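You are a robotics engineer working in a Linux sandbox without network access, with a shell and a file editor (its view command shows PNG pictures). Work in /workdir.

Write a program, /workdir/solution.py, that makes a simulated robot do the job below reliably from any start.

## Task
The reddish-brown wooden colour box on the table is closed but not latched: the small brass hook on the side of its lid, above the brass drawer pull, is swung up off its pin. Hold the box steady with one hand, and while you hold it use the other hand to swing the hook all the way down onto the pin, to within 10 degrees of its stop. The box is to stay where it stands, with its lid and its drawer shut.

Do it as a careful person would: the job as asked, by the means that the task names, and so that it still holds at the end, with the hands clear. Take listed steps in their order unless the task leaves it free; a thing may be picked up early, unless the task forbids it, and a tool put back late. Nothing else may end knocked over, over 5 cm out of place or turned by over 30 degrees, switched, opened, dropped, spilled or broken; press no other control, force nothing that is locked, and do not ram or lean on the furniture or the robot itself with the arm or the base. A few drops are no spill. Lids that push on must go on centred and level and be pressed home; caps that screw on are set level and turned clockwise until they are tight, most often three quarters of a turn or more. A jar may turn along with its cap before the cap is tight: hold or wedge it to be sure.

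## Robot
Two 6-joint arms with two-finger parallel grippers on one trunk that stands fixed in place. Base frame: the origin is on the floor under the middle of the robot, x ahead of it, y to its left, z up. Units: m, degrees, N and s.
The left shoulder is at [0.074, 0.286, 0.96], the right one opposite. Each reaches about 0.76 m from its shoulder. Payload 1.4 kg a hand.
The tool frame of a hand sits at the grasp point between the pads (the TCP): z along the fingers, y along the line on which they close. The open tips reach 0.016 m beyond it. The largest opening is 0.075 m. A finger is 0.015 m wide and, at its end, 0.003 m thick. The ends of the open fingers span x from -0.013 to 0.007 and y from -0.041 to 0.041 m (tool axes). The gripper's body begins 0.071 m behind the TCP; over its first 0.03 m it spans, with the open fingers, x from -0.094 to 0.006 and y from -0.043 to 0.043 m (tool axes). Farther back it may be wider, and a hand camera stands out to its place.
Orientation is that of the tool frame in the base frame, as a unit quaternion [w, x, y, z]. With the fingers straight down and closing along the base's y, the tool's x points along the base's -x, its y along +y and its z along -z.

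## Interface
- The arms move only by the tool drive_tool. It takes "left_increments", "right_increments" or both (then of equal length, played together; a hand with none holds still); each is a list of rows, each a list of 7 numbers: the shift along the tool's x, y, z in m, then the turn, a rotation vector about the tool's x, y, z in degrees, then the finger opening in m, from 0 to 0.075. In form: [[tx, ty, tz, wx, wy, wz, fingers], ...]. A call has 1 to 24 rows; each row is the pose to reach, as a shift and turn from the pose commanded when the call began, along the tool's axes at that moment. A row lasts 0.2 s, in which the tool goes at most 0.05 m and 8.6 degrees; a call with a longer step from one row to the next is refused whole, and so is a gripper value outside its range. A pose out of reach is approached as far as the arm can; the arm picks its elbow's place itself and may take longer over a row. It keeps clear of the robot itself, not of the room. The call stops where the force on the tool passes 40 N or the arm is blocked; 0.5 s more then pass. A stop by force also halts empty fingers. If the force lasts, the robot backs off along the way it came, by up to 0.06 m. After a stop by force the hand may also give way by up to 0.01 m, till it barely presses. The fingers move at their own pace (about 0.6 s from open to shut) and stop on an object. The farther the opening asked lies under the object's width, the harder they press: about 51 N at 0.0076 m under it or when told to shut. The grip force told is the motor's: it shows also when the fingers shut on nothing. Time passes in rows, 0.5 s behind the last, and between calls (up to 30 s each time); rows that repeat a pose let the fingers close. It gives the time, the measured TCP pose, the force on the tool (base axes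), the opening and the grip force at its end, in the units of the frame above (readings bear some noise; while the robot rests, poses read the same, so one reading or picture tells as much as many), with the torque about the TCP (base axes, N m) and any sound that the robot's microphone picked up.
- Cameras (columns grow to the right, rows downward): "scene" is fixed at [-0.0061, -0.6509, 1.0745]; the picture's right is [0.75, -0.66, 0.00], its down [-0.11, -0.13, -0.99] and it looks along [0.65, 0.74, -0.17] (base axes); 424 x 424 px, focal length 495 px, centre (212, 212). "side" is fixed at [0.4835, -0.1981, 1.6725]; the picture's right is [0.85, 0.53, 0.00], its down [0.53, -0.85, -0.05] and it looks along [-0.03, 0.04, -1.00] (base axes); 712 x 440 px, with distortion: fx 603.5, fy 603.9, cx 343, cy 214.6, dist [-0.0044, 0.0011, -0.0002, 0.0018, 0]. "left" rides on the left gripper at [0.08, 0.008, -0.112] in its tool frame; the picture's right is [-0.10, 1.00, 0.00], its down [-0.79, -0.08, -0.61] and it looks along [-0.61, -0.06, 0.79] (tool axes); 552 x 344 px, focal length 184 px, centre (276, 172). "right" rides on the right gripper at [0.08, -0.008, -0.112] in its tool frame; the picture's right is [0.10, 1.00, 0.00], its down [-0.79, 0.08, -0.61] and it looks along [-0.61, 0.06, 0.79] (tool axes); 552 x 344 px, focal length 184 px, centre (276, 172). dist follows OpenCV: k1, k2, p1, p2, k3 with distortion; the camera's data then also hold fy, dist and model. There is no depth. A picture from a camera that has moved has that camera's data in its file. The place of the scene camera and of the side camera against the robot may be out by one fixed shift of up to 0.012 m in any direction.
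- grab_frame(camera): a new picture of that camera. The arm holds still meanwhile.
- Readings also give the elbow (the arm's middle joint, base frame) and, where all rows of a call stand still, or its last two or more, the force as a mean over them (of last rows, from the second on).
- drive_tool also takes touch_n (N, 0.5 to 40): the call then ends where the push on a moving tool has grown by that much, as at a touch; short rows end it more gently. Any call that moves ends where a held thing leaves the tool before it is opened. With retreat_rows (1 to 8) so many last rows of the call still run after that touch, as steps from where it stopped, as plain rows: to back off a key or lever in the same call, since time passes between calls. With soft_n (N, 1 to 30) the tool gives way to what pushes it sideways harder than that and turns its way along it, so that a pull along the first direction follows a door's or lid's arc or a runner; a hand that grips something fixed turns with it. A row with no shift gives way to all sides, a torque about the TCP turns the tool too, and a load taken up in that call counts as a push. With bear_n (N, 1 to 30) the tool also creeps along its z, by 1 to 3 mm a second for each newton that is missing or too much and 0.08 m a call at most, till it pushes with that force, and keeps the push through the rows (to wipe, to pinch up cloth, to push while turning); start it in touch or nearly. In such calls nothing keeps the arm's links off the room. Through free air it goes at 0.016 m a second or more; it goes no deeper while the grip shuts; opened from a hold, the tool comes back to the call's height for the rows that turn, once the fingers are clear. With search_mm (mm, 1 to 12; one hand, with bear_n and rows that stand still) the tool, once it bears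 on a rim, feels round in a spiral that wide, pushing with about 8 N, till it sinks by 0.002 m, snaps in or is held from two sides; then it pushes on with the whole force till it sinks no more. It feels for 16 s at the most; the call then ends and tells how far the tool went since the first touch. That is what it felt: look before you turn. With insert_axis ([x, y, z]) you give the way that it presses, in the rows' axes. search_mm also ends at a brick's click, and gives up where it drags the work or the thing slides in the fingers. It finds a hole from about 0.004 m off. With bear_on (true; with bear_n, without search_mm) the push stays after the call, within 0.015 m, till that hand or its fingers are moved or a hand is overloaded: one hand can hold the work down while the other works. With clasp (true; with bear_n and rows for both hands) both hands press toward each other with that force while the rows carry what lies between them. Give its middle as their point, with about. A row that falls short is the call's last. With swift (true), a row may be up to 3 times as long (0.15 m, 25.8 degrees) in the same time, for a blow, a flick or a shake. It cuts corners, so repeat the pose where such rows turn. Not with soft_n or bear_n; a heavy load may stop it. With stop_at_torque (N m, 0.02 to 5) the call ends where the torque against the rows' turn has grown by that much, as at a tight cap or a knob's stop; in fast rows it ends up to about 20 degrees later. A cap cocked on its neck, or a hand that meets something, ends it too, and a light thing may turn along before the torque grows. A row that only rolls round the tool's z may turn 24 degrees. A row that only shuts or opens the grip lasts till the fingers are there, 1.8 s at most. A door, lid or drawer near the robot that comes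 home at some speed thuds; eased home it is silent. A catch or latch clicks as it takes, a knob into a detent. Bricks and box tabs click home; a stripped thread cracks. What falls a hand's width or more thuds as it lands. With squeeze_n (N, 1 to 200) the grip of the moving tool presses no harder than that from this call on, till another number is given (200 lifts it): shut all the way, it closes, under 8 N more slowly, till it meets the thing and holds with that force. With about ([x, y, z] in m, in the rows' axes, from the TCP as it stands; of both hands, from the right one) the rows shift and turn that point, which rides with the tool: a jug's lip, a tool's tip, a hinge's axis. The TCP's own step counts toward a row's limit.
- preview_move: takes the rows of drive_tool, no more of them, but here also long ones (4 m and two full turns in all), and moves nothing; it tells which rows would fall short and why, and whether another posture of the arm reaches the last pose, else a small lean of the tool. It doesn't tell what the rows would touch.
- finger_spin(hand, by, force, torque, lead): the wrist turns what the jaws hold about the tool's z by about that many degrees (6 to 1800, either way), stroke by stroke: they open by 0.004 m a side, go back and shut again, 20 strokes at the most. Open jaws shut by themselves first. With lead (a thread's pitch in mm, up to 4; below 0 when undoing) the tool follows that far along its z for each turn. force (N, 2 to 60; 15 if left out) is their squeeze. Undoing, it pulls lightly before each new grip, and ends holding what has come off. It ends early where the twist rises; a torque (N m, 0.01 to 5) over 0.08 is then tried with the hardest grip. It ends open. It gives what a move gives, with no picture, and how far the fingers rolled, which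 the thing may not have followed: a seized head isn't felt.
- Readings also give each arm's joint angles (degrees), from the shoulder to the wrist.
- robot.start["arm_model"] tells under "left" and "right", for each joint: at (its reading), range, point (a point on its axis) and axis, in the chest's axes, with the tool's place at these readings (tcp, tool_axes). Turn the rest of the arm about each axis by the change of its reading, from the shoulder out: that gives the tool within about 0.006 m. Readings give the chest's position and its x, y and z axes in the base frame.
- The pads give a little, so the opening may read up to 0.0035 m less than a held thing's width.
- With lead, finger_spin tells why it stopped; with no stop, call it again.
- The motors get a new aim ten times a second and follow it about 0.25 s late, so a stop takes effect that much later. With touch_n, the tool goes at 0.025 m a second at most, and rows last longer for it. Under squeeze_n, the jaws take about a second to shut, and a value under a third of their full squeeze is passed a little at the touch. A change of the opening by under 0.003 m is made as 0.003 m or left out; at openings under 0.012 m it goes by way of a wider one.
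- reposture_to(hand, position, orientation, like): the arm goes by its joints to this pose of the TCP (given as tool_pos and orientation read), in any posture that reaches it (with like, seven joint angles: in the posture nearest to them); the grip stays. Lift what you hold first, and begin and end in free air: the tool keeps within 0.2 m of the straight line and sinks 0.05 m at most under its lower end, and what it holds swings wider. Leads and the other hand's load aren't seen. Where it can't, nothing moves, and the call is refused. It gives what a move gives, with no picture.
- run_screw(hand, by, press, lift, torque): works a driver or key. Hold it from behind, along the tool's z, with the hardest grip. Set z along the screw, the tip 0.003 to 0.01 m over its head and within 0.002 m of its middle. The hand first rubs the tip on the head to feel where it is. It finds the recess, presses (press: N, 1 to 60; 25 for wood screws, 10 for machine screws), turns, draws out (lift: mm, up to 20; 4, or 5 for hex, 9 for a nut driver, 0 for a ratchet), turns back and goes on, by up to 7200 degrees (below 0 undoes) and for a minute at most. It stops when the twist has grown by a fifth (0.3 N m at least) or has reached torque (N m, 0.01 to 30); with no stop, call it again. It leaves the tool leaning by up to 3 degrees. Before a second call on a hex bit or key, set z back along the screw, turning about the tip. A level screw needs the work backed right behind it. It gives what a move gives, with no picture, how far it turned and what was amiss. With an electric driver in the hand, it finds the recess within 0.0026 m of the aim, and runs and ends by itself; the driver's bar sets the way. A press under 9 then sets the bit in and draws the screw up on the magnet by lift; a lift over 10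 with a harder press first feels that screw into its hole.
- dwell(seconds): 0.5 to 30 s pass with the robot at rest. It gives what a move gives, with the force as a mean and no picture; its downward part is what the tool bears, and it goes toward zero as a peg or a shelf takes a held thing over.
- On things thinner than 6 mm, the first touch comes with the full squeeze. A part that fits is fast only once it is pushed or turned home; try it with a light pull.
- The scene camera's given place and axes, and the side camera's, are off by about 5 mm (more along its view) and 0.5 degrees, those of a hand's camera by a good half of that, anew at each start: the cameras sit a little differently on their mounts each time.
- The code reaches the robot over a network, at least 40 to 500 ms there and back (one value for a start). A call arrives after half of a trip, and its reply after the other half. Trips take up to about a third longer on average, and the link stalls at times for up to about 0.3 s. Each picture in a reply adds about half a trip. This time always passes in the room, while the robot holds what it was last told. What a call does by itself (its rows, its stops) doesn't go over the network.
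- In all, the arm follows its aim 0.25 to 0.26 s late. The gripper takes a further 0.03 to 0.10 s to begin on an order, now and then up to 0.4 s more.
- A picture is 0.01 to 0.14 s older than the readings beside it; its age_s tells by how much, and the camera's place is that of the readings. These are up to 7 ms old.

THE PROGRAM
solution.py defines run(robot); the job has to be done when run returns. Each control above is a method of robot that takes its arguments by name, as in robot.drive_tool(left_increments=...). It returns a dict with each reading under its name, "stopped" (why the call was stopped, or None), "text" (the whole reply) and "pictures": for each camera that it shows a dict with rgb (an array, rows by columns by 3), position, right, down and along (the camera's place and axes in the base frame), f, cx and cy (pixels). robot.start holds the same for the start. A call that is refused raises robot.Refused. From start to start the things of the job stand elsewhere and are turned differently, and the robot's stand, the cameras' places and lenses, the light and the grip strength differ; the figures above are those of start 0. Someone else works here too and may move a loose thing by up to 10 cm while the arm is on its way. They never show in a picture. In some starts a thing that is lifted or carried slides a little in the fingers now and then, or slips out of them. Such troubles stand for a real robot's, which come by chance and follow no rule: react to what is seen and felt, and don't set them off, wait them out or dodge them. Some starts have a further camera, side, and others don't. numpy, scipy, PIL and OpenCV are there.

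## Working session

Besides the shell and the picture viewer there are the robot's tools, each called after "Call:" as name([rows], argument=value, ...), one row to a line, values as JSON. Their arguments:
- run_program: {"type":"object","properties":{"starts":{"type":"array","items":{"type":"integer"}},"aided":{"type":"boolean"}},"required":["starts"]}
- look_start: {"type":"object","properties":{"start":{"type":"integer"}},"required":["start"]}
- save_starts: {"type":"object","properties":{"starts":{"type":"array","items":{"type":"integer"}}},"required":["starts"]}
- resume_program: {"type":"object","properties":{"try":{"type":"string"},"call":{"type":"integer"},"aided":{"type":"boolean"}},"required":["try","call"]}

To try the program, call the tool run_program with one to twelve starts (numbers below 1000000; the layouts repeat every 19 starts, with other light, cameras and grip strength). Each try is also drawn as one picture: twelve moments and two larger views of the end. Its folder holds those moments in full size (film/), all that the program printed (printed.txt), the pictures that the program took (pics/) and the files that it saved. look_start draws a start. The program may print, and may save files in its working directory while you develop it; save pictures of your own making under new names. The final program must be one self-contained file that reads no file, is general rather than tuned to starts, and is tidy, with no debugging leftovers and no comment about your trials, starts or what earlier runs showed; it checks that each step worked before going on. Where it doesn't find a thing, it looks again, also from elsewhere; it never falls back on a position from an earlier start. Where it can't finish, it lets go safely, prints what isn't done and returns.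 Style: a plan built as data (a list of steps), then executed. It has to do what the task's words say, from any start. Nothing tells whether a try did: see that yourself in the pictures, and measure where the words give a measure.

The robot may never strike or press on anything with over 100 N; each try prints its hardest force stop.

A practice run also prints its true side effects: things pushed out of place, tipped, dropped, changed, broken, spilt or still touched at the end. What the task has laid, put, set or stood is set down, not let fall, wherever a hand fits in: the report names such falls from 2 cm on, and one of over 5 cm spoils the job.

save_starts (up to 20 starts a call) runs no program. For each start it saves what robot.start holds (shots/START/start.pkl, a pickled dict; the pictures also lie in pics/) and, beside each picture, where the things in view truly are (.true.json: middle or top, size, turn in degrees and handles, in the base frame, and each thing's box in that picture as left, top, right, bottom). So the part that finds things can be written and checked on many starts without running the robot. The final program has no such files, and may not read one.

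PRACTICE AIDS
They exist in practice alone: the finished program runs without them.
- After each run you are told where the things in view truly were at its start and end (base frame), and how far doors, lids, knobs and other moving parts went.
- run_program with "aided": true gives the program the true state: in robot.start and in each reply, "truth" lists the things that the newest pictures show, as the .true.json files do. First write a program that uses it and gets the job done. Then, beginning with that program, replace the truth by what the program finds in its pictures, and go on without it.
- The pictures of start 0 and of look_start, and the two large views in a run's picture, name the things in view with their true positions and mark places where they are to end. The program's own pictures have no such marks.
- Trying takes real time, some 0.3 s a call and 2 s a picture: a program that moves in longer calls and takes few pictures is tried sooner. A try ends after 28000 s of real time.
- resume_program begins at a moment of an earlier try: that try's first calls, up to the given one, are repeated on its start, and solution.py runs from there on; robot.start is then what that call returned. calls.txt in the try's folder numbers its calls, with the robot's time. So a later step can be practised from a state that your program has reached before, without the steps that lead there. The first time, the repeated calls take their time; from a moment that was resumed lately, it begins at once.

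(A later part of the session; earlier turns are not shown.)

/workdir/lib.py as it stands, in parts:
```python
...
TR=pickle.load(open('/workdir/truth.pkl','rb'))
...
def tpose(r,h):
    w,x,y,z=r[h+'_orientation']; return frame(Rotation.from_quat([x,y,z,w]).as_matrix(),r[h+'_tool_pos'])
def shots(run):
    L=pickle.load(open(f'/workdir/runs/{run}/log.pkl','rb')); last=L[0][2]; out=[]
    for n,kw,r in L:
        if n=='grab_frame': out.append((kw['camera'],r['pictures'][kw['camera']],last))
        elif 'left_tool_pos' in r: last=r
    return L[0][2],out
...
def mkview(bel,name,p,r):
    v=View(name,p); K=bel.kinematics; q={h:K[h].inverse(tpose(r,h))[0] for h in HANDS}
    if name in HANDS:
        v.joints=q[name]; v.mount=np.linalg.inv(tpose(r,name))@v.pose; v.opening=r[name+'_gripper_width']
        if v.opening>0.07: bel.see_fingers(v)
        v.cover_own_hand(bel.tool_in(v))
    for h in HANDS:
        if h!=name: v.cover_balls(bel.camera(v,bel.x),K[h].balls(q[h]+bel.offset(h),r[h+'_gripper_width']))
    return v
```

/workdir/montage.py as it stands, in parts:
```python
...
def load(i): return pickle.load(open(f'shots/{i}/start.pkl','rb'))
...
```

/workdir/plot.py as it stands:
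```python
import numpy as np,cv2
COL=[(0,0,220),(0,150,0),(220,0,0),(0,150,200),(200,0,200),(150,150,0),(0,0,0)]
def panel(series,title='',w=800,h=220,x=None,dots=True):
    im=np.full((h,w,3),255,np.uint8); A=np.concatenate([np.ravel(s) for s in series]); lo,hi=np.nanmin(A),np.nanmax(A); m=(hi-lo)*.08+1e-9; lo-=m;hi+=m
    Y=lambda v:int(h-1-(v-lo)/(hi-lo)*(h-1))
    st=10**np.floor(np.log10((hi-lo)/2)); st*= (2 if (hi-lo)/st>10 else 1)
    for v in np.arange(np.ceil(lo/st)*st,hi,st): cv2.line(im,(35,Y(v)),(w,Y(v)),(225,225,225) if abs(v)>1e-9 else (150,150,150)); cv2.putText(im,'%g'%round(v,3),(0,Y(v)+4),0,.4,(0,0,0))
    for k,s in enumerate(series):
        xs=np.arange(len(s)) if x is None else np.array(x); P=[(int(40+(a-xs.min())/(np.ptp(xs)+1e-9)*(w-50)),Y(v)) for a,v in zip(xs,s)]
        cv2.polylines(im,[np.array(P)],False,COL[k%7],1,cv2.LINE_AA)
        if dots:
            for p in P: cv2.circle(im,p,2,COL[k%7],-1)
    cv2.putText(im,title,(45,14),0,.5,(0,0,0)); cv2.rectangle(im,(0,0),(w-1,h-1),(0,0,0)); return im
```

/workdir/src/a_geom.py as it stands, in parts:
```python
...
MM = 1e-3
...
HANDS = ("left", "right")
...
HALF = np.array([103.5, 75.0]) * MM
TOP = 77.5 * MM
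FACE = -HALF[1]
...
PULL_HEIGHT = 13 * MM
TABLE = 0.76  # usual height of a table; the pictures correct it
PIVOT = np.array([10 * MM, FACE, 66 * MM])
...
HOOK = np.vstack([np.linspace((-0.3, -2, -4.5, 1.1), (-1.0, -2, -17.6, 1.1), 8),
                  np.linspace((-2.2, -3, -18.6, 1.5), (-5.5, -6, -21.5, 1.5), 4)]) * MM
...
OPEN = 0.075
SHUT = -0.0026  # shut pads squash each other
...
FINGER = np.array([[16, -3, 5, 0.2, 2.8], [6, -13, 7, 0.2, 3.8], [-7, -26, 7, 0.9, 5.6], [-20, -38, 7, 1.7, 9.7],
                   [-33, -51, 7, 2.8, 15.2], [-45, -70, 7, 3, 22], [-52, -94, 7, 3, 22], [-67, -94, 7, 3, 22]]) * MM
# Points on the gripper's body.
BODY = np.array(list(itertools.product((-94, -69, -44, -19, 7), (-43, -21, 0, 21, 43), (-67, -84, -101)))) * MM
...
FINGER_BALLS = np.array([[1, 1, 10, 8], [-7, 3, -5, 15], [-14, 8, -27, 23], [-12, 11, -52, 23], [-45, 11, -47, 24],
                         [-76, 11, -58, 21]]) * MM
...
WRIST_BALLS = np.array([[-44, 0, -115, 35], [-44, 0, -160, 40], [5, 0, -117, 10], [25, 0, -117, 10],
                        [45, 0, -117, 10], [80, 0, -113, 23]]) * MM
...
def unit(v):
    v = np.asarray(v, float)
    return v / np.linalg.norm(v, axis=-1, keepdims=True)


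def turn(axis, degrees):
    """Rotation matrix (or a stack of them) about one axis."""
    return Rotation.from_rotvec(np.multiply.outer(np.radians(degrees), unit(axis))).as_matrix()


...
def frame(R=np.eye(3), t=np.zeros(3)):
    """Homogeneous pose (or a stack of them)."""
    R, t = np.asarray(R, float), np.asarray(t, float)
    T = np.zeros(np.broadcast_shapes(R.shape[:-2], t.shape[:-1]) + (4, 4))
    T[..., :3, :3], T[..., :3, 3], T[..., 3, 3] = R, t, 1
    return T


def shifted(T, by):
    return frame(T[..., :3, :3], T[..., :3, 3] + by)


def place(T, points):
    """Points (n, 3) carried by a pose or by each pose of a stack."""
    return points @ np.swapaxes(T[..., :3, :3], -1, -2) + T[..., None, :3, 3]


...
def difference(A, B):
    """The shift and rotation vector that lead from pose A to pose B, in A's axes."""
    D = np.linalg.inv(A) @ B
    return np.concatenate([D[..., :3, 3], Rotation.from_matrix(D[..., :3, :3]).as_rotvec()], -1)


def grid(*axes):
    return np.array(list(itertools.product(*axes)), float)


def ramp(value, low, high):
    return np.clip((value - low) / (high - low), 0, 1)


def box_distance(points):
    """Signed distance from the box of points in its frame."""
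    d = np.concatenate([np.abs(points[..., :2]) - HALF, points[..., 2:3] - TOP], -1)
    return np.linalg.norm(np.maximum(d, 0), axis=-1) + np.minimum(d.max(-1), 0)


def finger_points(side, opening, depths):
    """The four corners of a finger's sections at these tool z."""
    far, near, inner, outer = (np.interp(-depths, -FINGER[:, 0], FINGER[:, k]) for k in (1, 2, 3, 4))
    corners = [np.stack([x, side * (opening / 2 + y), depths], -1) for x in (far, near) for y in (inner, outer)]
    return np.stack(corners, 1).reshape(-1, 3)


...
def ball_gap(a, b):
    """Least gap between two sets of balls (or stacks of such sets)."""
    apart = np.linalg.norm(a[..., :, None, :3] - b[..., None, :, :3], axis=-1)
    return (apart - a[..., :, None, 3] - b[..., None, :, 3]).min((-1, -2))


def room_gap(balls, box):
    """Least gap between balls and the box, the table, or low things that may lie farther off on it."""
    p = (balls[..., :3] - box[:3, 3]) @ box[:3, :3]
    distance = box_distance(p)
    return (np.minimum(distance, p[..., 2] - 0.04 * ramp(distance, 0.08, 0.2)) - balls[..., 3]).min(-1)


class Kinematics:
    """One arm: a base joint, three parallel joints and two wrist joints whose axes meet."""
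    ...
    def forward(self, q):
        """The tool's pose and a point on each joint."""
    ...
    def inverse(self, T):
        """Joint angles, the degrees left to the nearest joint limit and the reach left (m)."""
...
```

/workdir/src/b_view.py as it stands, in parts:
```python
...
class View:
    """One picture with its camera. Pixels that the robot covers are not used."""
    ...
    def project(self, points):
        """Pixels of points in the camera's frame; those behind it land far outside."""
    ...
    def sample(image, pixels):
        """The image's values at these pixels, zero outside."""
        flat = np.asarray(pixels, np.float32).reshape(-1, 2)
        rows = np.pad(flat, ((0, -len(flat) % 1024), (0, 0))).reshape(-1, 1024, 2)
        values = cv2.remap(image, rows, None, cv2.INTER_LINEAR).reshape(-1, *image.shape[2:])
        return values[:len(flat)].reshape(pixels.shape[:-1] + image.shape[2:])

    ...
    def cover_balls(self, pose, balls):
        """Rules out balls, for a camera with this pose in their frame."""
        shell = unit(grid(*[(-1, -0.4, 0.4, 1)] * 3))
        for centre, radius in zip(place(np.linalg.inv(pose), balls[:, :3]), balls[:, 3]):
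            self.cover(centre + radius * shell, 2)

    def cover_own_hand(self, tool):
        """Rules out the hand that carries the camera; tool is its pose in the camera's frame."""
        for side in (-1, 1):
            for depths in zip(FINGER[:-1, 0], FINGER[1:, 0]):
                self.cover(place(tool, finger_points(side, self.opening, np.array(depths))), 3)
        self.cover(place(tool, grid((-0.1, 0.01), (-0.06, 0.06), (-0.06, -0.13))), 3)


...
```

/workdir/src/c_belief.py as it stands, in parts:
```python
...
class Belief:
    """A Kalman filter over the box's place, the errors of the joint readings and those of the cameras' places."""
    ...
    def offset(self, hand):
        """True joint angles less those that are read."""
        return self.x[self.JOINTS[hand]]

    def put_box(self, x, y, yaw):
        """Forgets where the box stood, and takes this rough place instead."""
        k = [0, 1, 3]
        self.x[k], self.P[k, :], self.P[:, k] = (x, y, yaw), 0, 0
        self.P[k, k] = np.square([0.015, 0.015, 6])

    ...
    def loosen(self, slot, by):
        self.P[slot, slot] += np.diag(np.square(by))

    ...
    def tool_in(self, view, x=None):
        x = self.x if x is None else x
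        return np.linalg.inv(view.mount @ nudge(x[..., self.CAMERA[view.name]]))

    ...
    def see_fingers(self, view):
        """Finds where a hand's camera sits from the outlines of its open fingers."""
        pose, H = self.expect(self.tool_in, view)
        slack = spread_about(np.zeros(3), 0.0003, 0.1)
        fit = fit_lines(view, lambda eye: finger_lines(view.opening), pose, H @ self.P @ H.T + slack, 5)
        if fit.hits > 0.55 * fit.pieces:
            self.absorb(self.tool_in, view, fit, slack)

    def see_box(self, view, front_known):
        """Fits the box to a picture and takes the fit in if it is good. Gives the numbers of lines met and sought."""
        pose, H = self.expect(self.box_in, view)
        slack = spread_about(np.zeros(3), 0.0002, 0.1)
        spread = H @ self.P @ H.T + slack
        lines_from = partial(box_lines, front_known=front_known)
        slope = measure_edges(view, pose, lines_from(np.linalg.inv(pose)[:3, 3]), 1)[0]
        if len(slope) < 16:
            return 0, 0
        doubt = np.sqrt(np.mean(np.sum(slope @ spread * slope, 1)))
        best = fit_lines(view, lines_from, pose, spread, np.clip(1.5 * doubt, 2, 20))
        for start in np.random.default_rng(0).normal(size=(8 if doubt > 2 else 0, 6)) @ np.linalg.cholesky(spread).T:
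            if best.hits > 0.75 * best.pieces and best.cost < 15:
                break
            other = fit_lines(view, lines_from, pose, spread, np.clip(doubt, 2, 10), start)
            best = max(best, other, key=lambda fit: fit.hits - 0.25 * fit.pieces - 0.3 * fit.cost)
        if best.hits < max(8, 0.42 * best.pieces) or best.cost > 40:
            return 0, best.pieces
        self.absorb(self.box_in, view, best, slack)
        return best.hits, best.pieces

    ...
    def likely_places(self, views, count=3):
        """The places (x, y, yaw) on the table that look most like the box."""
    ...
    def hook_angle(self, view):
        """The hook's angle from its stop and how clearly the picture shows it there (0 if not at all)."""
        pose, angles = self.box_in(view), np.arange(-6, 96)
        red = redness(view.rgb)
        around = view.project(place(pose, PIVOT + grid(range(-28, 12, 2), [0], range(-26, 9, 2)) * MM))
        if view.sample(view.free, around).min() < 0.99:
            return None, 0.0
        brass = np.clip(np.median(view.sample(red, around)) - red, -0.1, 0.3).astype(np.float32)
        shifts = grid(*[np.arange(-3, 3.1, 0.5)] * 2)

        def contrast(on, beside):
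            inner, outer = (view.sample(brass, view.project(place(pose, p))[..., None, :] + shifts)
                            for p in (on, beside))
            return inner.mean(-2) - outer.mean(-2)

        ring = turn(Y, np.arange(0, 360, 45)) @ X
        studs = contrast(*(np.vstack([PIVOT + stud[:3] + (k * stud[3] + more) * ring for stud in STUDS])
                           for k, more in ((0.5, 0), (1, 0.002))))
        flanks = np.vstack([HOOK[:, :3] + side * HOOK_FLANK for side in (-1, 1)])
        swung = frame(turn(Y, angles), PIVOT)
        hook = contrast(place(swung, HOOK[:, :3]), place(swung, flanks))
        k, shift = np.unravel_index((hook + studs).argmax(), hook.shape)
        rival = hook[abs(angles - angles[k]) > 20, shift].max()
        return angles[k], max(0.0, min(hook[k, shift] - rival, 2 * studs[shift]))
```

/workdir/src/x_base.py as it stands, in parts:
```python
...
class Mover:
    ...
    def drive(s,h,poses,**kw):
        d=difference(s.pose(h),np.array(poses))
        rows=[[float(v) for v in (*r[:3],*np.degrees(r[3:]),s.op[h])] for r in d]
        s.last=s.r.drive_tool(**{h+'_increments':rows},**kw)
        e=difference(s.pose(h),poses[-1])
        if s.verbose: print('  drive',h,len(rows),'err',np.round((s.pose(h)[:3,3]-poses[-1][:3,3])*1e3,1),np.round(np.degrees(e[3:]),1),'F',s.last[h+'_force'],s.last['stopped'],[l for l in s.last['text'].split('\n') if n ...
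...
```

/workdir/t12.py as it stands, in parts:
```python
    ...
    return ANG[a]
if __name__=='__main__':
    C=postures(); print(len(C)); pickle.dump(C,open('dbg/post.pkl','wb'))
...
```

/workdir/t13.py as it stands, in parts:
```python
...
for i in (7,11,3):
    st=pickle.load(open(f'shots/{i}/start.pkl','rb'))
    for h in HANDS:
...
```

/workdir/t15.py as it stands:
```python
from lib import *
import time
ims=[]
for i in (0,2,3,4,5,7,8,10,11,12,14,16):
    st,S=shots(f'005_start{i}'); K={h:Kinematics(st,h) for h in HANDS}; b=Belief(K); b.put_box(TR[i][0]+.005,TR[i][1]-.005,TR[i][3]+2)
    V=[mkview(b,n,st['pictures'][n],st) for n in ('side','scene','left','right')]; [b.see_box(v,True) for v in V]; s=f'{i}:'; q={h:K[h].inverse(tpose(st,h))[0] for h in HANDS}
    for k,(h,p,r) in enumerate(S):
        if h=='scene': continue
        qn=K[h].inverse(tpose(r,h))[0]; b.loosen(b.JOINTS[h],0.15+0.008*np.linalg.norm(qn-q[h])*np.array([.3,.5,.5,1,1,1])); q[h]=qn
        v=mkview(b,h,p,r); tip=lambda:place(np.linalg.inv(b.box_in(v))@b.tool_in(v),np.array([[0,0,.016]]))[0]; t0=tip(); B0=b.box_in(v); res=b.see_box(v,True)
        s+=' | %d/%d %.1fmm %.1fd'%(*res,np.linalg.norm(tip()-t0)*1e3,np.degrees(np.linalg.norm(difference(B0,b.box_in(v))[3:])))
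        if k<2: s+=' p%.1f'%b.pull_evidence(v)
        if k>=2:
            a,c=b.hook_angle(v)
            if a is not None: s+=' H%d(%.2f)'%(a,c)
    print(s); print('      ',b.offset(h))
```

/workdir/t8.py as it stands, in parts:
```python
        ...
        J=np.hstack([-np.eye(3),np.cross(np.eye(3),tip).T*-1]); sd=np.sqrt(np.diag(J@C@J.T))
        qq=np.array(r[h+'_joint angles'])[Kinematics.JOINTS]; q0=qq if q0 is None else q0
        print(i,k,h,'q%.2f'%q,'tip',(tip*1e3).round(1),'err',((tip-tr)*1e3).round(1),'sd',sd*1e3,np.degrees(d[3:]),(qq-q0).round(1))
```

```bash
cd /workdir; sed -i "s/print(s); print('      ',b.offset(h))/print(s); print('      ',b.offset('left').round(1),b.offset('right').round(1))/" t15.py; python t15.py
```

```text
0: | 55/56 12.3mm 4.1d p0.0 | 77/85 12.2mm 2.0d p1.0 | 112/120 3.1mm 0.6d H80(0.18) | 51/65 1.5mm 0.6d H67(0.11) | 55/73 1.6mm 0.2d H75(0.15) | 46/71 0.9mm 0.1d
       [ 1.2 -1.   0.3 -2.9  0.7 -0.9] [-0.1  0.7 -2.   1.3  1.2  1. ]
2: | 49/57 1.9mm 0.8d p0.0 | 69/85 1.0mm 1.0d p1.0 | 105/117 2.0mm 0.4d H81(0.24) | 36/60 1.7mm 0.2d H68(0.09) | 41/73 0.5mm 0.2d H74(0.13) | 45/72 0.8mm 0.2d
       [ 0.1  0.3 -0.2  0.6  0.6 -1.1] [ 0.5 -0.   0.1 -0.5  1.9  0.3]
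3: | 70/72 8.7mm 2.3d p1.0 | 36/54 11.9mm 2.7d p0.0 | 69/85 7.6mm 1.5d H58(0.07) | 19/20 3.7mm 0.9d H69(0.02) | 20/31 5.7mm 0.3d H75(0.01) | 34/57 4.2mm 0.9d H95(0.01)
       [-0.2  1.5 -0.5 -0.7 -0.  -2. ] [-0.2  0.2  1.1 -4.6 -1.1  1.7]
4: | 59/65 17.2mm 3.9d p0.0 | 50/78 6.0mm 1.6d p0.0 | 98/109 4.8mm 0.2d H78(0.20) | 34/59 1.9mm 0.3d H77(0.13) | 38/66 0.2mm 0.0d H78(0.08) | 45/72 0.3mm 0.1d
       [-0.5  0.8 -0.1  1.   1.  -3.4] [ 0.6 -0.3  0.4 -1.4 -0.8 -0.1]
5: | 40/66 13.5mm 4.6d p1.0 | 59/91 14.0mm 1.3d p1.0 | 59/64 8.0mm 1.5d H79(0.19) | 56/67 3.0mm 0.1d H78(0.21) | 55/69 0.1mm 0.0d H78(0.19) | 58/69 0.2mm 0.0d H79(0.19)
       [ 1.7 -0.5  0.5 -3.4  2.  -1.5] [-0.6  0.8 -1.2 -0.7  2.1  0.6]
7: | 62/69 12.1mm 1.6d p1.0 | 57/57 6.4mm 1.4d p0.0 | 108/108 3.2mm 0.8d H79(0.21) | 71/84 6.9mm 1.5d H92(0.00) | 70/78 1.5mm 0.4d H93(0.00) | 76/80 0.5mm 0.2d H93(0.02)
       [ 0.4 -0.7  1.  -0.7 -0.   1.4] [-1.2 -0.2 -0.3  1.3 -1.5 -0.9]
8: | 44/66 6.9mm 5.4d p1.0 | 49/84 5.4mm 0.5d p1.0 | 68/75 7.2mm 3.3d H80(0.16)
       [-0.3  0.1 -0.1 -1.  -2.4 -5.2] [ 0.9  1.1  1.8 -5.7  2.8  0.4]
10: | 48/78 11.1mm 2.5d p0.0 | 54/85 15.6mm 2.9d p1.0 | 118/120 4.7mm 1.2d H79(0.25) | 44/64 1.9mm 0.5d H78(0.14) | 66/79 0.1mm 0.1d H73(0.14) | 72/81 1.2mm 0.1d H84(0.20)
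       [-0.4 -0.7  0.8  1.9 -2.1 -4.5] [-0.  -0.  -0.2  3.1  0.5 -0.9]
11: | 58/70 6.2mm 1.2d p0.0 | 48/79 7.5mm 1.5d p0.0 | 84/99 9.1mm 3.0d H77(0.21)
       [ 0.6 -1.   0.5  0.5  0.3  1.1] [-1.3  0.2 -1.2  4.1  1.2  2.2]
12: | 52/77 15.7mm 6.1d p1.0 | 43/68 22.2mm 5.7d p0.0 | 24/40 8.3mm 1.0d | 0/51 0.0mm 0.0d | 53/60 13.4mm 1.4d | 68/87 3.1mm 0.5d H56(0.06)
       [-1.2  0.3 -0.6  0.3 -2.   5.3] [ 0.2 -0.8 -0.1 -2.7 -1.3 -5.1]
14: | 65/83 7.8mm 2.3d p0.0 | 61/80 8.9mm 0.4d p0.0 | 101/102 3.8mm 0.6d H80(0.22) | 47/61 2.8mm 0.8d H80(0.11) | 59/72 0.3mm 0.0d H78(0.18) | 66/76 0.7mm 0.1d
       [-0.5  0.3 -0.4  2.2 -0.3  1.1] [ 0.5 -0.9  1.1  0.1  0.2 -0.3]
16: | 56/77 13.3mm 4.2d p1.0 | 57/79 15.1mm 6.3d p0.0 | 83/104 1.5mm 0.7d H80(0.22) | 46/66 3.5mm 0.8d | 48/67 1.1mm 0.2d H64(0.07) | 53/70 4.6mm 0.7d H79(0.00)
       [ 0.2  0.7 -1.7  0.6  3.2 -3. ] [ 0.9 -0.9  0.7 -2.6 -0.6  6.1]
```

```bash
cd /workdir; python - <<'E'
s=open('src/c_belief.py').read()
s=s.replace('''        shifts = grid(*[np.arange(-3, 3.1, 0.5)] * 2)

        def contrast(on, beside):
            inner, outer = (view.sample(brass, view.project(place(pose, p))[..., None, :] + shifts)
                            for p in (on, beside))
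''','''        pivots = PIVOT + grid(np.arange(-5, 5.1, 0.5), [0], np.arange(-1.5, 1.6, 0.5)) * MM
        shifts = view.project(place(pose, pivots)) - view.project(place(pose, PIVOT[None]))

        def contrast(on, beside):
            inner, outer = (view.sample(brass, view.project(place(pose, p))[..., None, :] + shifts)
                            for p in (on, beside))
''')
s=s.replace("max(8, 0.42 * best.pieces)","max(10, 0.48 * best.pieces)")
open('src/c_belief.py','w').write(s)
E
cat > src/d_rig.py <<'E'


# ---------------------------------------------------------------- the robot
class Setback(Exception):
    """A step didn't work; the message says why."""


class BoxMoved(Setback):
    pass


def other(hand):
    return HANDS[1 - HANDS.index(hand)]


class Rig:
    """The robot with its readings: moves the arms by their true joint angles and keeps the belief up to date."""
    # Degrees by which the command has to lead each joint against its friction, backward and forward.
    FRICTION = np.array([[-0.25, -1.0, -0.55, -0.5, -0.45, -0.35], [0.25, 0.7, 0.55, 0.5, 0.45, 0.35]])
    # How far that lead may grow when something holds the hand back.
    EXTRA_LEAD = np.array([0.5, 0.7, 0.7, 2.0, 2.0, 0.5])
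    ROOM, APART = 0.03, 0.03

    def __init__(self, robot):
        self.robot, self.reading = robot, robot.start
        self.kinematics = {hand: Kinematics(robot.start, hand) for hand in HANDS}
        self.belief = Belief(self.kinematics)
        self.fixed_cameras = [name for name in ("side", "scene") if name in robot.start["pictures"]]
        self.front_known = False
        self.home = {hand: self.read_joints(hand) for hand in HANDS}
        self.aim = {hand: self.read_pose(hand) for hand in HANDS}
        self.aim_known = {hand: False for hand in HANDS}
        self.lead = {hand: self.FRICTION.copy() for hand in HANDS}
        self.opening = {hand: OPEN for hand in HANDS}
        self.rng = np.random.default_rng(0)

    # ---- where the arms are
    def read_pose(self, hand):
        w, x, y, z = self.reading[hand + "_orientation"]
        return frame(Rotation.from_quat([x, y, z, w]).as_matrix(), self.reading[hand + "_tool_pos"])

    def read_joints(self, hand):
        return self.kinematics[hand].inverse(self.read_pose(hand))[0]

    def joints(self, hand):
        return self.read_joints(hand) + self.belief.offset(hand)

    def tool(self, hand):
        """The tool's true pose in the box's frame."""
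        return np.linalg.inv(self.belief.box()) @ self.kinematics[hand].forward(self.joints(hand))[0]

    def balls(self, hand):
        return self.kinematics[hand].balls(self.joints(hand), self.opening[hand])

    def solve(self, hand, poses):
        """True joint angles for tool poses in the box's frame, with the degrees and the reach to spare."""
        arm = self.kinematics[hand]
        q, _, reach = arm.inverse(self.belief.box() @ poses)
        read = q - self.belief.offset(hand)
        return q, np.minimum(read - arm.range[:, 0], arm.range[:, 1] - read).min(-1), reach

    # ---- moving
    def drive(self, hand, poses, **options):
        """Commands these poses, as the robot reads them, row by row. Tells whether the call ran its course."""
        steps, before = difference(self.aim[hand], poses), self.read_joints(hand)
        rows = np.c_[steps[:, :3], np.degrees(steps[:, 3:]), np.full(len(steps), max(self.opening[hand], 0))]
        self.reading = self.robot.drive_tool(**{hand + "_increments": rows.tolist()}, **options)
        done = not self.reading["stopped"] and not any("out of reach" in key for key in self.reading)
        self.aim[hand] = poses[-1] if done and not options else self.read_pose(hand)
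        self.aim_known[hand] &= done and not options
        went = np.linalg.norm(self.read_joints(hand) - before)
        self.belief.loosen(Belief.JOINTS[hand], [0.2, 0.1, 0.1, 0.2, 0.2, 0.2] + went * np.repeat([0.004, 0.01], 3))
        return done

    def drive_joints(self, hand, corners, pace=1.0):
        """Commands straight lines in the joints' readings from the present aim through these corners."""
        arm = self.kinematics[hand]
        corners = np.vstack([arm.inverse(self.aim[hand])[0], corners])
        fine = np.vstack([np.linspace(a, b, 40, endpoint=False) for a, b in zip(corners, corners[1:])] + [corners[-1]])
        poses = arm.forward(fine)[0]
        steps = difference(poses[:-1], poses[1:])
        rows = np.maximum(np.linalg.norm(steps[:, :3], axis=1) / 0.03, np.linalg.norm(steps[:, 3:], axis=1) / 0.1)
        run = np.r_[0, np.cumsum(rows / pace + 1e-9)]
        ease = (1 - np.cos(np.linspace(0, np.pi, int(1.3 * run[-1]) + 3)[1:])) / 2
        share = np.r_[(ease + np.linspace(0, 1, len(ease) + 1)[1:]) / 2, 1]
        poses = arm.forward(np.stack([np.interp(share * run[-1], run, column) for column in fine.T], 1))[0]
        return all(self.drive(hand, poses[k:k + 24]) for k in range(0, len(poses), 24))

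    def regain_aim(self, hand):
        """Rows count from the pose last commanded; in free air this makes that pose a known one."""
        if not self.aim_known[hand]:
            pose, keys = self.read_pose(hand), (hand + "_tool_pos", hand + "_orientation", hand + "_joint angles")
            position, orientation, like = (np.asarray(self.reading[key], float).tolist() for key in keys)
            try:
                self.reading = self.robot.reposture_to(hand=hand, position=position, orientation=orientation, like=like)
            except self.robot.Refused:
                return
            self.aim[hand], self.aim_known[hand] = pose, True

    def route(self, hand, goal, opening):
        """Corners of a path in the joints that keeps clear of the box, the table and the other arm, or None."""
        arm, here, box, standing = self.kinematics[hand], self.joints(hand), self.belief.box(), self.balls(other(hand))

        def clearance(q):
            balls = arm.balls(q, opening)
            return np.minimum(room_gap(balls, box) - self.ROOM, ball_gap(balls, standing) - self.APART)

        detours = self.rng.normal(size=(800, 2, 6)) * self.rng.uniform(0.05, 1, (800, 1, 1)) * [20, 25, 30, 30, 25, 35]
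        detours[0] = 0
        vias = here + self.rng.uniform((0, 0.6), (0.4, 1), (800, 2))[..., None] * (goal - here) + detours
        vias[1:] = np.clip(vias[1:], arm.range[:, 0] + 8, arm.range[:, 1] - 8)
        vias[1:, :, 2] = np.maximum(vias[1:, :, 2], 25)
        paths = np.concatenate([np.tile(here, (800, 1, 1)), vias, np.tile(goal, (800, 1, 1))], 1)
        paths = paths[np.argsort((np.linalg.norm(np.diff(paths, axis=1) * [2, 2, 2, 1, 1, 0.5], axis=-1)).sum(1))]
        ends = [(end, clearance(end)) for end in (here, goal)]
        for batch in np.split(paths, np.r_[1, 10:800:20]):
            q = np.linspace(batch[:, :-1], batch[:, 1:], 16, axis=2).reshape(len(batch), -1, 6)
            least = np.min([np.minimum(0, gap + 0.0007 * abs(q - end).max(-1)) for end, gap in ends], 0)
            clear = (clearance(q) > least - 0.003).all(1)
            if clear.any():
                return batch[clear.argmax(), 1:]
        return None

    def travel(self, hand, goal, opening=None):
        """Takes an arm through free air to these true joint angles."""
        opening = self.opening[hand] if opening is None else opening
        corners = self.route(hand, goal, max(opening, self.opening[hand]))
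        if corners is None:
            raise Setback(f"no free way for the {hand} arm")
        self.regain_aim(hand)
        self.opening[hand], self.lead[hand] = opening, self.FRICTION.copy()
        last_leg = corners[-1] - corners[-2]
        corners[-1] += np.where(last_leg > 0, self.FRICTION[1], self.FRICTION[0]) * ramp(abs(last_leg), 0, 1.5)
        if not self.drive_joints(hand, corners - self.belief.offset(hand)):
            raise Setback(f"the {hand} arm was stopped on its way")

    def step(self, hand, pose):
        """A short move to a pose in the box's frame, each joint led by what its friction took the last time."""
        before, lead, joint = self.read_joints(hand), self.lead[hand], np.arange(6)
        goal = self.solve(hand, pose)[0] - self.belief.offset(hand)
        need = goal - before
        way, asked = (need > 0).astype(int), abs(need) > [0.05, 0.07, 0.08, 0.12, 0.12, 0.3]
        aim = np.where(asked, goal + lead[way, joint], self.kinematics[hand].inverse(self.aim[hand])[0])
        if not self.drive_joints(hand, aim, pace=0.4):
            raise Setback(f"the {hand} arm was stopped near the box")
        after = self.read_joints(hand)
        slid = (after - before) * np.sign(need) > 0.06
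        learnt = lead[way, joint] + np.where(slid, 0.5, 0.35) * np.clip(goal - after, -1, 1) * asked
        lead[way, joint] = np.clip(learnt, self.FRICTION[0] - self.EXTRA_LEAD, self.FRICTION[1] + self.EXTRA_LEAD)

    # ---- looking
    def view(self, name):
        """A new picture, with the robot in it ruled out."""
        view = View(name, self.robot.grab_frame(camera=name)["pictures"][name])
        if name in HANDS:
            view.joints, view.mount = self.read_joints(name), np.linalg.inv(self.read_pose(name)) @ view.pose
            view.opening = self.reading[name + "_gripper_width"]
            if view.opening > 0.07:
                self.belief.see_fingers(view)
            view.cover_own_hand(self.belief.tool_in(view))
        for hand in set(HANDS) - {name}:
            view.cover_balls(self.belief.camera(view, self.belief.x), self.balls(hand))
        return view

    def try_place(self, views, rough=None):
        """A copy of the belief that has taken in the pictures, with the box where it was or at a rough new place."""
        belief = copy.deepcopy(self.belief)
        if rough is None:
            belief.loosen(Belief.BOX, [0.0007, 0.0007, 0, 0.2])
        else:
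            belief.put_box(*rough[:2], belief.x[3] + (rough[2] - belief.x[3] + 90) % 180 - 90)
        counts = np.array([belief.see_box(view, self.front_known and rough is None) for view in views])
        return Sighting(belief, *counts.T)

    def search(self, views):
        """The best sighting of the box anywhere on the table, or None."""
        best = None
        for rough in self.belief.likely_places(views):
            sighting = self.try_place(views, rough)
            if sighting.share > 0.55 and (best is None or sighting.score > best.score):
                best = sighting
                if best.share > 0.7:
                    break
        return best

    def look(self, *cameras):
        """Updates the belief from new pictures; gives those that showed the box. Notices if the box was moved."""
        views = [self.view(name) for name in cameras]
        sighting = self.try_place(views)
        if np.any((sighting.hits == 0) & (sighting.pieces > 24)):
            views = [self.view(name) for name in self.fixed_cameras if name not in cameras] + views
            sighting, elsewhere = self.try_place(views), self.search(views)
            if elsewhere and elsewhere.score > sighting.score + 10:
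                change = elsewhere.belief.x[:4] - self.belief.x[:4]
                self.belief = elsewhere.belief
                if np.linalg.norm(change[:2]) > 0.012 or abs(change[3]) > 4:
                    raise BoxMoved("the box has been moved")
                sighting = elsewhere
        self.belief = sighting.belief
        return {view.name: view for view, hits in zip(views, sighting.hits) if hits}


class Sighting(namedtuple("Sighting", "belief hits pieces")):
    """For each picture: how many pieces of the box's lines were met, and how many were sought."""

    @property
    def share(self):
        return self.hits.sum() / (self.pieces.sum() + 8)

    @property
    def score(self):
        return self.hits.sum() - 0.4 * self.pieces.sum()
E
cat > src/e_poses.py <<'E'


# ---------------------------------------------------------------- choosing poses (all in the box's frame)
Stroke = namedtuple("Stroke", "hand opening sides rest")
Hold = namedtuple("Hold", "hand pose")

# Places of the fingertip in mm: to the right of its lane, off the box's face, above the pivot.
HOVER, EDGE, START, BOTTOM, ASIDE = (0, 6, 40), (0, 4, 10), (0, 1.2, 6), (0, 1.2, -20), (-8, 5, -20)
STROKE_SPAN = [HOVER, EDGE, BOTTOM, (9, 1.2, -20)]


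def fingertip(opening, sides):
    """The corners of the end of the finger, or of the shut pair, that does the work."""
    return np.vstack([finger_points(side, opening, FINGER[:1, 0]) for side in sides])


def stroke_rest(angles, opening, sides):
    """Tool poses with the fingertip on the face at the pivot's height, in the lane that it goes down.

    angles: the roll about the fingers, their lean into the face and their tilt to the right."""
    roll, lean, tilt = angles.T
    R = turn(-Y, tilt) @ turn(X, lean) @ np.array([[0, 1, 0], [1, 0, 0], [0, 0, -1]]) @ turn(Z, roll)
    corners = place(frame(R), fingertip(opening, sides))
    tip = np.c_[corners[..., 0].mean(1), corners[..., 1].max(1), corners[..., 2].mean(1)]
    return frame(R, PIVOT + np.outer(-15.5 + 5 * R[:, 0, 2], X) * MM - tip)


def stroke_pose(rest, spot):
    return shifted(rest, np.multiply(spot, [MM, -MM, MM]))


def stroke_scores(rig, hand, angles, opening, sides):
    """How well each way to hold the hand suits the stroke; below 0 it won't do."""
    rest = stroke_rest(angles, opening, sides)
    poses = np.stack([stroke_pose(rest, spot) for spot in STROKE_SPAN], 1)
    _, spare, reach = rig.solve(hand, poses)
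    margin = np.minimum(spare.min(1) / 6, reach.min(1) / 0.008)
    near = np.flatnonzero(margin > 0)
    depths = np.r_[16:-10:-2, -10:-68:-4] * MM
    shape = np.vstack([finger_points(side, opening, depths) for side in (-1, 1)] + [BODY])
    lever = np.clip(np.linalg.norm(shape - fingertip(opening, sides).mean(0), axis=1), 0.005, 0.15)
    points, wrist = place(poses[near], shape), place(poses[near], WRIST_BALLS[:, :3])
    pull = np.linalg.norm(np.maximum(abs(points - [0, FACE, PULL_HEIGHT]) - [0.013, 0.012, 0.008], 0), axis=-1)
    gaps = [box_distance(points) / lever / np.radians(2), pull / 0.005, points[..., 2] / 0.02,
            (box_distance(wrist) - WRIST_BALLS[:, 3]) / 0.004, (wrist[..., 2] - WRIST_BALLS[:, 3]) / 0.02]
    margin[near] = np.min([margin[near]] + [gap.min((1, 2)) for gap in gaps], 0)
    camera = place(poses[:, 1], CAMERA_PLACE[None])[:, 0] - PIVOT
    roll, lean, tilt = angles.T
    liking = (np.minimum(-camera[:, 1], 0.06) / 0.04 + np.minimum(camera[:, 2], 0.05) / 0.1 + len(sides)
              + abs(np.sin(np.radians(roll))) - np.maximum(lean - 32, 0) / 15 - abs(tilt - 10) / 50
              + np.minimum(spare.min(1), 20) / 20 + np.minimum(reach.min(1), 0.04) / 0.04)
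    return np.where(margin > 0.75, 10 * np.minimum(margin, 2) + liking, margin - 1)


def find_strokes(rig, hands):
    """Ways to make the stroke, best first."""
    found = []
    for hand, (opening, sides) in itertools.product(hands, ((SHUT, (-1, 1)), (OPEN, (-1,)), (OPEN, (1,)))):
        angles = rig.rng.uniform((-180, -2, -85), (180, 50, 85), (6000, 3))
        scores = stroke_scores(rig, hand, angles, opening, sides)
        for _ in range(4):
            best = angles[scores.argmax()]
            scores[(abs(angles - best) < [45, 60, 25]).all(1)] = -np.inf
            for width in (2, 1, 0.5, 0.2):
                around = best + width * np.vstack([np.zeros(3), rig.rng.normal(size=(120, 3)) * [5, 2.5, 4]])
                near = stroke_scores(rig, hand, around, opening, sides)
                best = around[near.argmax()]
            if near.max() > 0:
                found.append((near.max(), Stroke(hand, opening, sides, stroke_rest(best[None], opening, sides)[0])))
    return [stroke for _, stroke in sorted(found, key=lambda entry: -entry[0])]


def stroke_balls(rig, stroke):
    q = rig.solve(stroke.hand, np.array([stroke_pose(stroke.rest, spot) for spot in (HOVER, BOTTOM)]))[0]
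    return rig.kinematics[stroke.hand].balls(q, stroke.opening).reshape(-1, 4)


def stroke_length(stroke):
    """How far to the right (mm) the fingertip goes at the bottom till it has the hook at its stop."""
    shifts = np.arange(-4, 14, 0.25)
    poses = stroke_pose(stroke.rest, BOTTOM + np.outer(shifts, X))
    x, y, z = np.moveaxis(place(np.linalg.inv(poses), PIVOT + HOOK[:, :3]), -1, 0)
    far, near, inner, outer = (np.interp(-z, -FINGER[:, 0], FINGER[:, k]) for k in (1, 2, 3, 4))
    gaps = []
    for side in stroke.sides:
        across = side * y - stroke.opening / 2
        beyond = np.maximum([z - FINGER[0, 0], (far - x) * 0.7, x - near, across - outer, inner - across], 0)
        gaps.append(np.linalg.norm(beyond, axis=0) - HOOK[:, 3])
    return shifts[np.maximum(np.min(gaps, (0, 2)), 0).argmin()]


def find_hold(rig, hand, work):
    """The best pose for shut fingers that press on the lid, clear of these balls of the other arm, or None."""
    x, y, slant, heading, roll = rig.rng.uniform((-0.075, -0.03, 0, -80, -180), (0.075, 0.05, 50, 80, 180), (5000, 5)).T
    R = turn(Z, heading - rig.belief.x[3]) @ turn(Y, 180 - slant) @ turn(Z, roll)
    lowest = place(frame(R), fingertip(SHUT, (-1, 1)))[..., 2].min(1)
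    poses = frame(R, np.c_[np.c_[x, y] - R[:, :2, 2] * FINGER[0, 0], TOP - lowest])
    q, spare, reach = rig.solve(hand, np.stack([poses, shifted(poses, 0.05 * Z)], 1))
    able = np.flatnonzero((spare.min(1) > 6) & (reach.min(1) > 0.015))
    if not len(able):
        return None
    balls = rig.kinematics[hand].balls(q[able, 0], SHUT)
    gap = ball_gap(balls, work)
    room = room_gap(balls[:, 2 * len(FINGER_BALLS):], rig.belief.box())
    scores = (np.minimum(gap, 0.08) / 0.02 - slant[able] / 10 - np.hypot(x, y)[able] / 0.05
              + np.minimum(spare[able].min(1), 15) / 15 - abs(q[able, 0, 5]) / 100)
    scores[(gap < rig.APART) | (room < 0.015)] = -np.inf
    return Hold(hand, poses[able[scores.argmax()]]) if np.isfinite(scores.max()) else None


def find_views(rig, hand, target, distances, azimuths, elevations, liking):
    """True joint angles from which a hand's camera sees the target, best first.

    liking scores the camera's places (box frame); seeing the box's corners and a short way count as well."""
    limits = np.transpose([distances, azimuths, elevations, (-180, 180), (14, 30), (-25, 25)])
    distance, azimuth, elevation, roll, pitch, aside = rig.rng.uniform(*limits, (12000, 6)).T
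    ray = turn(Z, azimuth + 180) @ turn(Y, 90 + elevation) @ turn(Z, roll)
    eyes, R = target - ray[..., 2] * distance[:, None], ray @ turn(Y, pitch) @ turn(X, aside)
    cameras = frame(R, eyes)
    poses = cameras @ np.linalg.inv(frame(turn(Y, -CAMERA_PITCH), CAMERA_PLACE))
    q, spare, reach = rig.solve(hand, poses)
    able = np.flatnonzero((spare > 5) & (reach > 0.012))[:2500]
    balls = rig.kinematics[hand].balls(q[able], rig.opening[hand])
    able = able[(room_gap(balls, rig.belief.box()) > 0.025) & (ball_gap(balls, rig.balls(other(hand))) > 0.04)]
    corners = place(np.linalg.inv(cameras[able]), grid(*np.c_[-HALF, HALF], (0, TOP)))
    up, sideways = (corners[..., k] / np.maximum(corners[..., 2], 1e-3) for k in (0, 1))
    seen = (abs(up) < 0.85) & (abs(sideways) < 1.4) & ((up > 0.15) | (abs(sideways) > 0.6 - up))
    scores = liking(eyes[able]) + seen.mean(1) - np.linalg.norm(q[able] - rig.joints(hand), axis=1) / 400
    return q[able[np.argsort(-scores)]]
E
python - <<'E'
s=open('/workdir/src/a_geom.py').read()
s=s.replace('''# Points on the gripper's body.''','''CAMERA_PLACE, CAMERA_PITCH = np.array([0.08, 0, -0.112]), 37.5
# Points on the gripper's body.''')
open('/workdir/src/a_geom.py','w').write(s)
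E
cat > t16.py <<'E'
from lib import *
import time
class Fake:
    def __init__(s,st): s.start=st
def angles(R):
    z=R[:,2]; lean=np.degrees(np.arcsin(z[1])); tilt=np.degrees(np.arctan2(z[0],-z[2])); M=(turn(-Y,tilt)@turn(X,lean)@np.array([[0,1,0],[1,0,0],[0,0,-1]])).T@R
    return np.round([np.degrees(np.arctan2(M[1,0],M[0,0])),lean,tilt])
if __name__=='__main__':
  for i in eval(sys.argv[1]):
    st=pickle.load(open(f'shots/{i}/start.pkl','rb')); rig=Rig(Fake(st)); rig.belief.put_box(TR[i][0],TR[i][1],TR[i][3]); t=time.time()
    S=find_strokes(rig,HANDS); t1=time.time(); s=f'{i} n={len(S)} %.1fs'%(t1-t)
    for k,sk in enumerate(S):
        H=find_hold(rig,other(sk.hand),stroke_balls(rig,sk))
        if H:
            q=rig.solve(H.hand,H.pose)[0]; gap=ball_gap(rig.kinematics[H.hand].balls(q,SHUT),stroke_balls(rig,sk)); _,sp,re=rig.solve(sk.hand,stroke_pose(sk.rest,BOTTOM))
            s+=f' k={k} {sk.hand} {sk.sides} {angles(sk.rest[:3,:3])} sp {sp:.0f} re {re*1e3:.0f} len {stroke_length(sk)} hold {place(H.pose,np.array([[0,0,.016]]))[0,:2].round(3)*1e3} slant {np.degrees(np.arccos(-H.pose[2,2])):.0f} gap {gap*1e3:.0f} {q.round()} %.1fs'%(time.time()-t1); break
    print(s)
E
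python t16.py "range(19)"
```

```text
Traceback (most recent call last):
  File "/workdir/t16.py", line 11, in <module>
    S=find_strokes(rig,HANDS); t1=time.time(); s=f'{i} n={len(S)} %.1fs'%(t1-t)
  File "<string>", line 815, in find_strokes
  File "<string>", line 791, in stroke_scores
  File "<string>", line 601, in solve
  File "<string>", line 163, in inverse
  File "<string>", line 58, in turn
  File "scipy/spatial/transform/_rotation.pyx", line 1280, in scipy.spatial.transform._rotation.Rotation.from_rotvec
ValueError: Expected `rot_vec` to have shape (3,) or (N, 3), got (6000, 4, 3)
```

```bash
cd /workdir; python - <<'E'
s=open('/workdir/src/a_geom.py').read()
s=s.replace('''    return Rotation.from_rotvec(np.multiply.outer(np.radians(degrees), unit(axis))).as_matrix()''','''    K, angle = np.cross(np.eye(3), unit(axis)), np.radians(degrees)[..., None, None]
    return np.eye(3) + np.sin(angle) * K + (1 - np.cos(angle)) * (K @ K)''')
open('/workdir/src/a_geom.py','w').write(s)
E
python -c "
from lib import *
print(turn(Z,30),turn(Z,np.array([30,40])).shape)"; python t16.py "range(19)"
```

```text
[[ 0.87 -0.5   0.  ]
 [ 0.5   0.87  0.  ]
 [ 0.    0.    1.  ]] (2, 3, 3)
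0 n=23 18.7s k=0 right (-1, 1) [-91.  29.  10.] sp 61 re 171 len 5.25 hold [-64.   1.] slant 41 gap 78 [33. 55. 62. 23. 77. 33.] 0.1s
1 n=20 11.6s k=3 right (-1, 1) [-100.   36.   18.] sp 60 re 48 len 5.25 hold [-61.  25.] slant 46 gap 40 [  29.   67.   48.   19.   90. -102.] 0.3s
2 n=24 18.4s k=0 right (-1, 1) [-91.  31.  10.] sp 48 re 59 len 5.25 hold [-39.  25.] slant 31 gap 75 [13. 55. 56. 40. 79. 13.] 0.6s
3 n=7 4.2s k=0 right (-1, 1) [-44.  15.  62.] sp 44 re 25 len 4.5 hold [-45.  41.] slant 26 gap 87 [18. 53. 61. 41. 87. 74.] 0.2s
4 n=12 9.4s k=0 right (-1, 1) [-84.  32.  16.] sp 57 re 51 len 4.5 hold [-69.  14.] slant 45 gap 101 [34. 59. 55. 21. 92. 35.] 0.1s
5 n=24 10.5s k=6 left (-1, 1) [115.  38.  26.] sp 21 re 43 len 4.0 hold [73.  3.] slant 43 gap 47 [ 7. 65. 50. 23. 77. 98.] 0.5s
6 n=24 17.1s k=0 right (-1, 1) [-91.  29.  10.] sp 56 re 165 len 5.25 hold [-60.  16.] slant 48 gap 81 [34. 62. 50. 21. 75. -6.] 0.1s
7 n=2 2.3s k=0 right (-1,) [-57.   4.  68.] sp 42 re 22 len 4.5 hold [70. 37.] slant 37 gap 68 [16. 63. 51. 32. 75. 99.] 0.1s
8 n=24 15.1s k=4 left (-1, 1) [-78.  32.  45.] sp 55 re 45 len 5.25 hold [ 73. -28.] slant 42 gap 44 [ 3. 55. 61. 27. 69. 21.] 0.3s
9 n=24 13.8s k=0 left (-1, 1) [108.  29.  10.] sp 21 re 55 len 4.5 hold [ 73. -21.] slant 29 gap 64 [12. 55. 55. 45. 76. -5.] 0.3s
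10 n=22 8.8s k=0 right (-1, 1) [-87.  32.  34.] sp 59 re 48 len 5.0 hold [-58.  34.] slant 13 gap 89 [13. 54. 55. 58. 87. 58.] 0.8s
11 n=2 3.0s k=0 right (-1,) [-58.   4.  66.] sp 24 re 27 len 4.5 hold [63. 47.] slant 19 gap 62 [ 40.  48.  69.  45.  90. -90.] 0.2s
12 n=12 8.1s k=0 right (-1, 1) [-98.  20.  39.] sp 61 re 52 len 5.75 hold [-45.  41.] slant 26 gap 93 [25. 54. 59. 41. 90. 80.] 0.1s
13 n=23 12.4s k=0 right (-1, 1) [-91.  29.  10.] sp 68 re 110 len 5.25 hold [-42.  24.] slant 35 gap 92 [28. 57. 55. 34. 83. 27.] 0.1s
14 n=12 8.8s k=0 left (-1, 1) [101.  22. -29.] sp 57 re 55 len 6.75 hold [51. 43.] slant 17 gap 97 [31. 56. 54. 53. 87. 82.] 0.1s
15 n=24 18.7s k=0 right (-1, 1) [89. 28. 10.] sp 32 re 126 len 5.5 hold [-75.  45.] slant 46 gap 70 [21. 57. 60. 20. 72.  3.] 0.1s
16 n=24 18.2s k=0 left (-1, 1) [-91.  29.  10.] sp 33 re 111 len 5.25 hold [65. 17.] slant 50 gap 40 [17. 65. 56. 18. 58. 89.] 0.1s
17 n=16 10.4s k=0 right (-1, 1) [-91.  29.  10.] sp 69 re 157 len 5.25 hold [-72. -17.] slant 49 gap 64 [35. 67. 50. 18. 66. 79.] 0.1s
18 n=24 14.5s k=0 left (-1, 1) [95. 31. 10.] sp 21 re 51 len 5.25 hold [69. 15.] slant 31 gap 76 [12. 53. 58. 38. 86. -3.] 0.1s
```

```bash
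cd /workdir; cat src/x_id.py | tail -32; python - <<'E'
import pickle
L=pickle.load(open('/workdir/runs/006_start8/log.pkl','rb')); print(len(L)); print(L[40][2]['text'])
E
```

```text
def main(robot):
    box=true_box(robot.start); M=Mover(robot); h='right'; K=M.K[h]
    g=(90,36,10) if box[0,1]>0.9 else (-90,36,20)
    T=box@frame(orient(*g),[0,FACE-0.04,0.075])
    M.op[h]=0; M.joint_move(h,shifted(T,[0,0,0.05]))
    x,y,z,w=Rotation.from_matrix(T[:3,:3]).as_quat()
    M.last=robot.reposture_to(hand=h,position=T[:3,3].tolist(),orientation=[w,x,y,z])
    cmd=T; rec=[]
    def step(d,n=1,pic=False):
        nonlocal cmd
        new=shifted(cmd,box[:3,:3]@np.array(d)*MM); e=difference(cmd,new)
        M.last=robot.drive_tool(**{h+'_increments':[[*map(float,e[:3]*k/n),0,0,0,0] for k in range(1,n+1)]}); cmd=new
        rec.append((cmd,M.last))
        if pic: robot.grab_frame(camera=h)
    step([0,0,0],pic=True)
    for k in range(3): M.last=robot.dwell(seconds=1); rec.append((cmd,M.last))
    for ax in (Z,X,-Y):
        for sg,n in ((1,5),(-1,10),(1,5)):
            for k in range(n): step(ax*sg*4,pic=(k%5==4))
    M.last=robot.dwell(seconds=3); rec.append((cmd,M.last))
    pickle.dump(rec,open('rec.pkl','wb'))
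81
time: 33.6
left_tool_pos: [0.2673, 0.0596, 0.9748]
left_orientation: [0.004, 0.003, 1.0, 0.001]
left_force: [0.0, -0.5, -0.3]
left_torque: [0.02, 0.0, -0.01]
left_gripper_width: 0.075
left_gripper_force: 0.1
left_joint angles: [43.9, 16.4, 0.0, 86.9, 76.5, 90.4, 43.7]
left_elbow: [0.1281, 0.2339, 1.2129]
right_tool_pos: [0.5618, -0.1256, 0.8339]
right_orientation: [-0.161, 0.695, -0.645, 0.274]
right_force: [-0.8, -0.4, -1.0]
right_torque: [0.03, -0.09, 0.07]
right_gripper_width: 0.0
right_gripper_force: 44.6
right_joint angles: [30.7, 46.2, 0.0, 85.6, 19.2, 114.4, -69.9]
right_elbow: [0.2409, -0.1918, 1.143]
right joints allow a turn about the tool's z of: [190.0, -40.0]
chest position: [0.0001, 0.0002, 0.96]
chest axes: [[1.0, 0.0, 0.0], [0.0, 1.0, 0.0], [0.0, 0.0, 1.0]]
```

```bash
cd /workdir; cat > t17.py <<'E'
from lib import *
from plot import panel
ims=[]
for i in (8,4):
    st,_=shots(f'006_start{i}'); K=Kinematics(st,'right'); rec=pickle.load(open(f'runs/006_start{i}/rec.pkl','rb')); lag=[];tau=[]
    for cmd,r in rec:
        T=tpose(r,'right'); q=K.inverse(T)[0]; qc=K.inverse(cmd)[0]; P=K.forward(q+1e-4*np.eye(6))[0]; T0=K.forward(q)[0]
        d=difference(T0,P)/np.radians(1e-4); J=np.c_[d[:,:3]@T0[:3,:3].T,d[:,3:]@T0[:3,:3].T]
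        lag.append(qc-q); tau.append(J@np.r_[r['right_force'],r['right_torque']])
    lag=np.array(lag); tau=np.array(tau)
    for j in range(6):
        A=np.c_[np.radians(lag[:,j]),np.ones(len(lag))]; x=np.linalg.lstsq(A,tau[:,j],rcond=None)[0]; print(i,j,x,np.std(A@x-tau[:,j]).round(3),tau[:,j].std().round(3))
E
python t17.py
```

```text
8 0 [-82.74   0.02] 0.75 0.791
8 1 [-12.65   0.04] 0.574 0.597
8 2 [-130.05    0.24] 0.783 1.304
8 3 [81.14  0.27] 0.649 0.868
8 4 [17.75 -0.07] 0.386 0.399
8 5 [-2.44 -0.01] 0.162 0.163
4 0 [-70.92   0.19] 0.71 0.744
4 1 [-9.06  0.09] 0.765 0.772
4 2 [-76.4    0.37] 1.073 1.368
4 3 [30.94  0.26] 0.922 0.978
4 4 [-15.01  -0.08] 0.341 0.35
4 5 [-5.77  0.  ] 0.062 0.069
```

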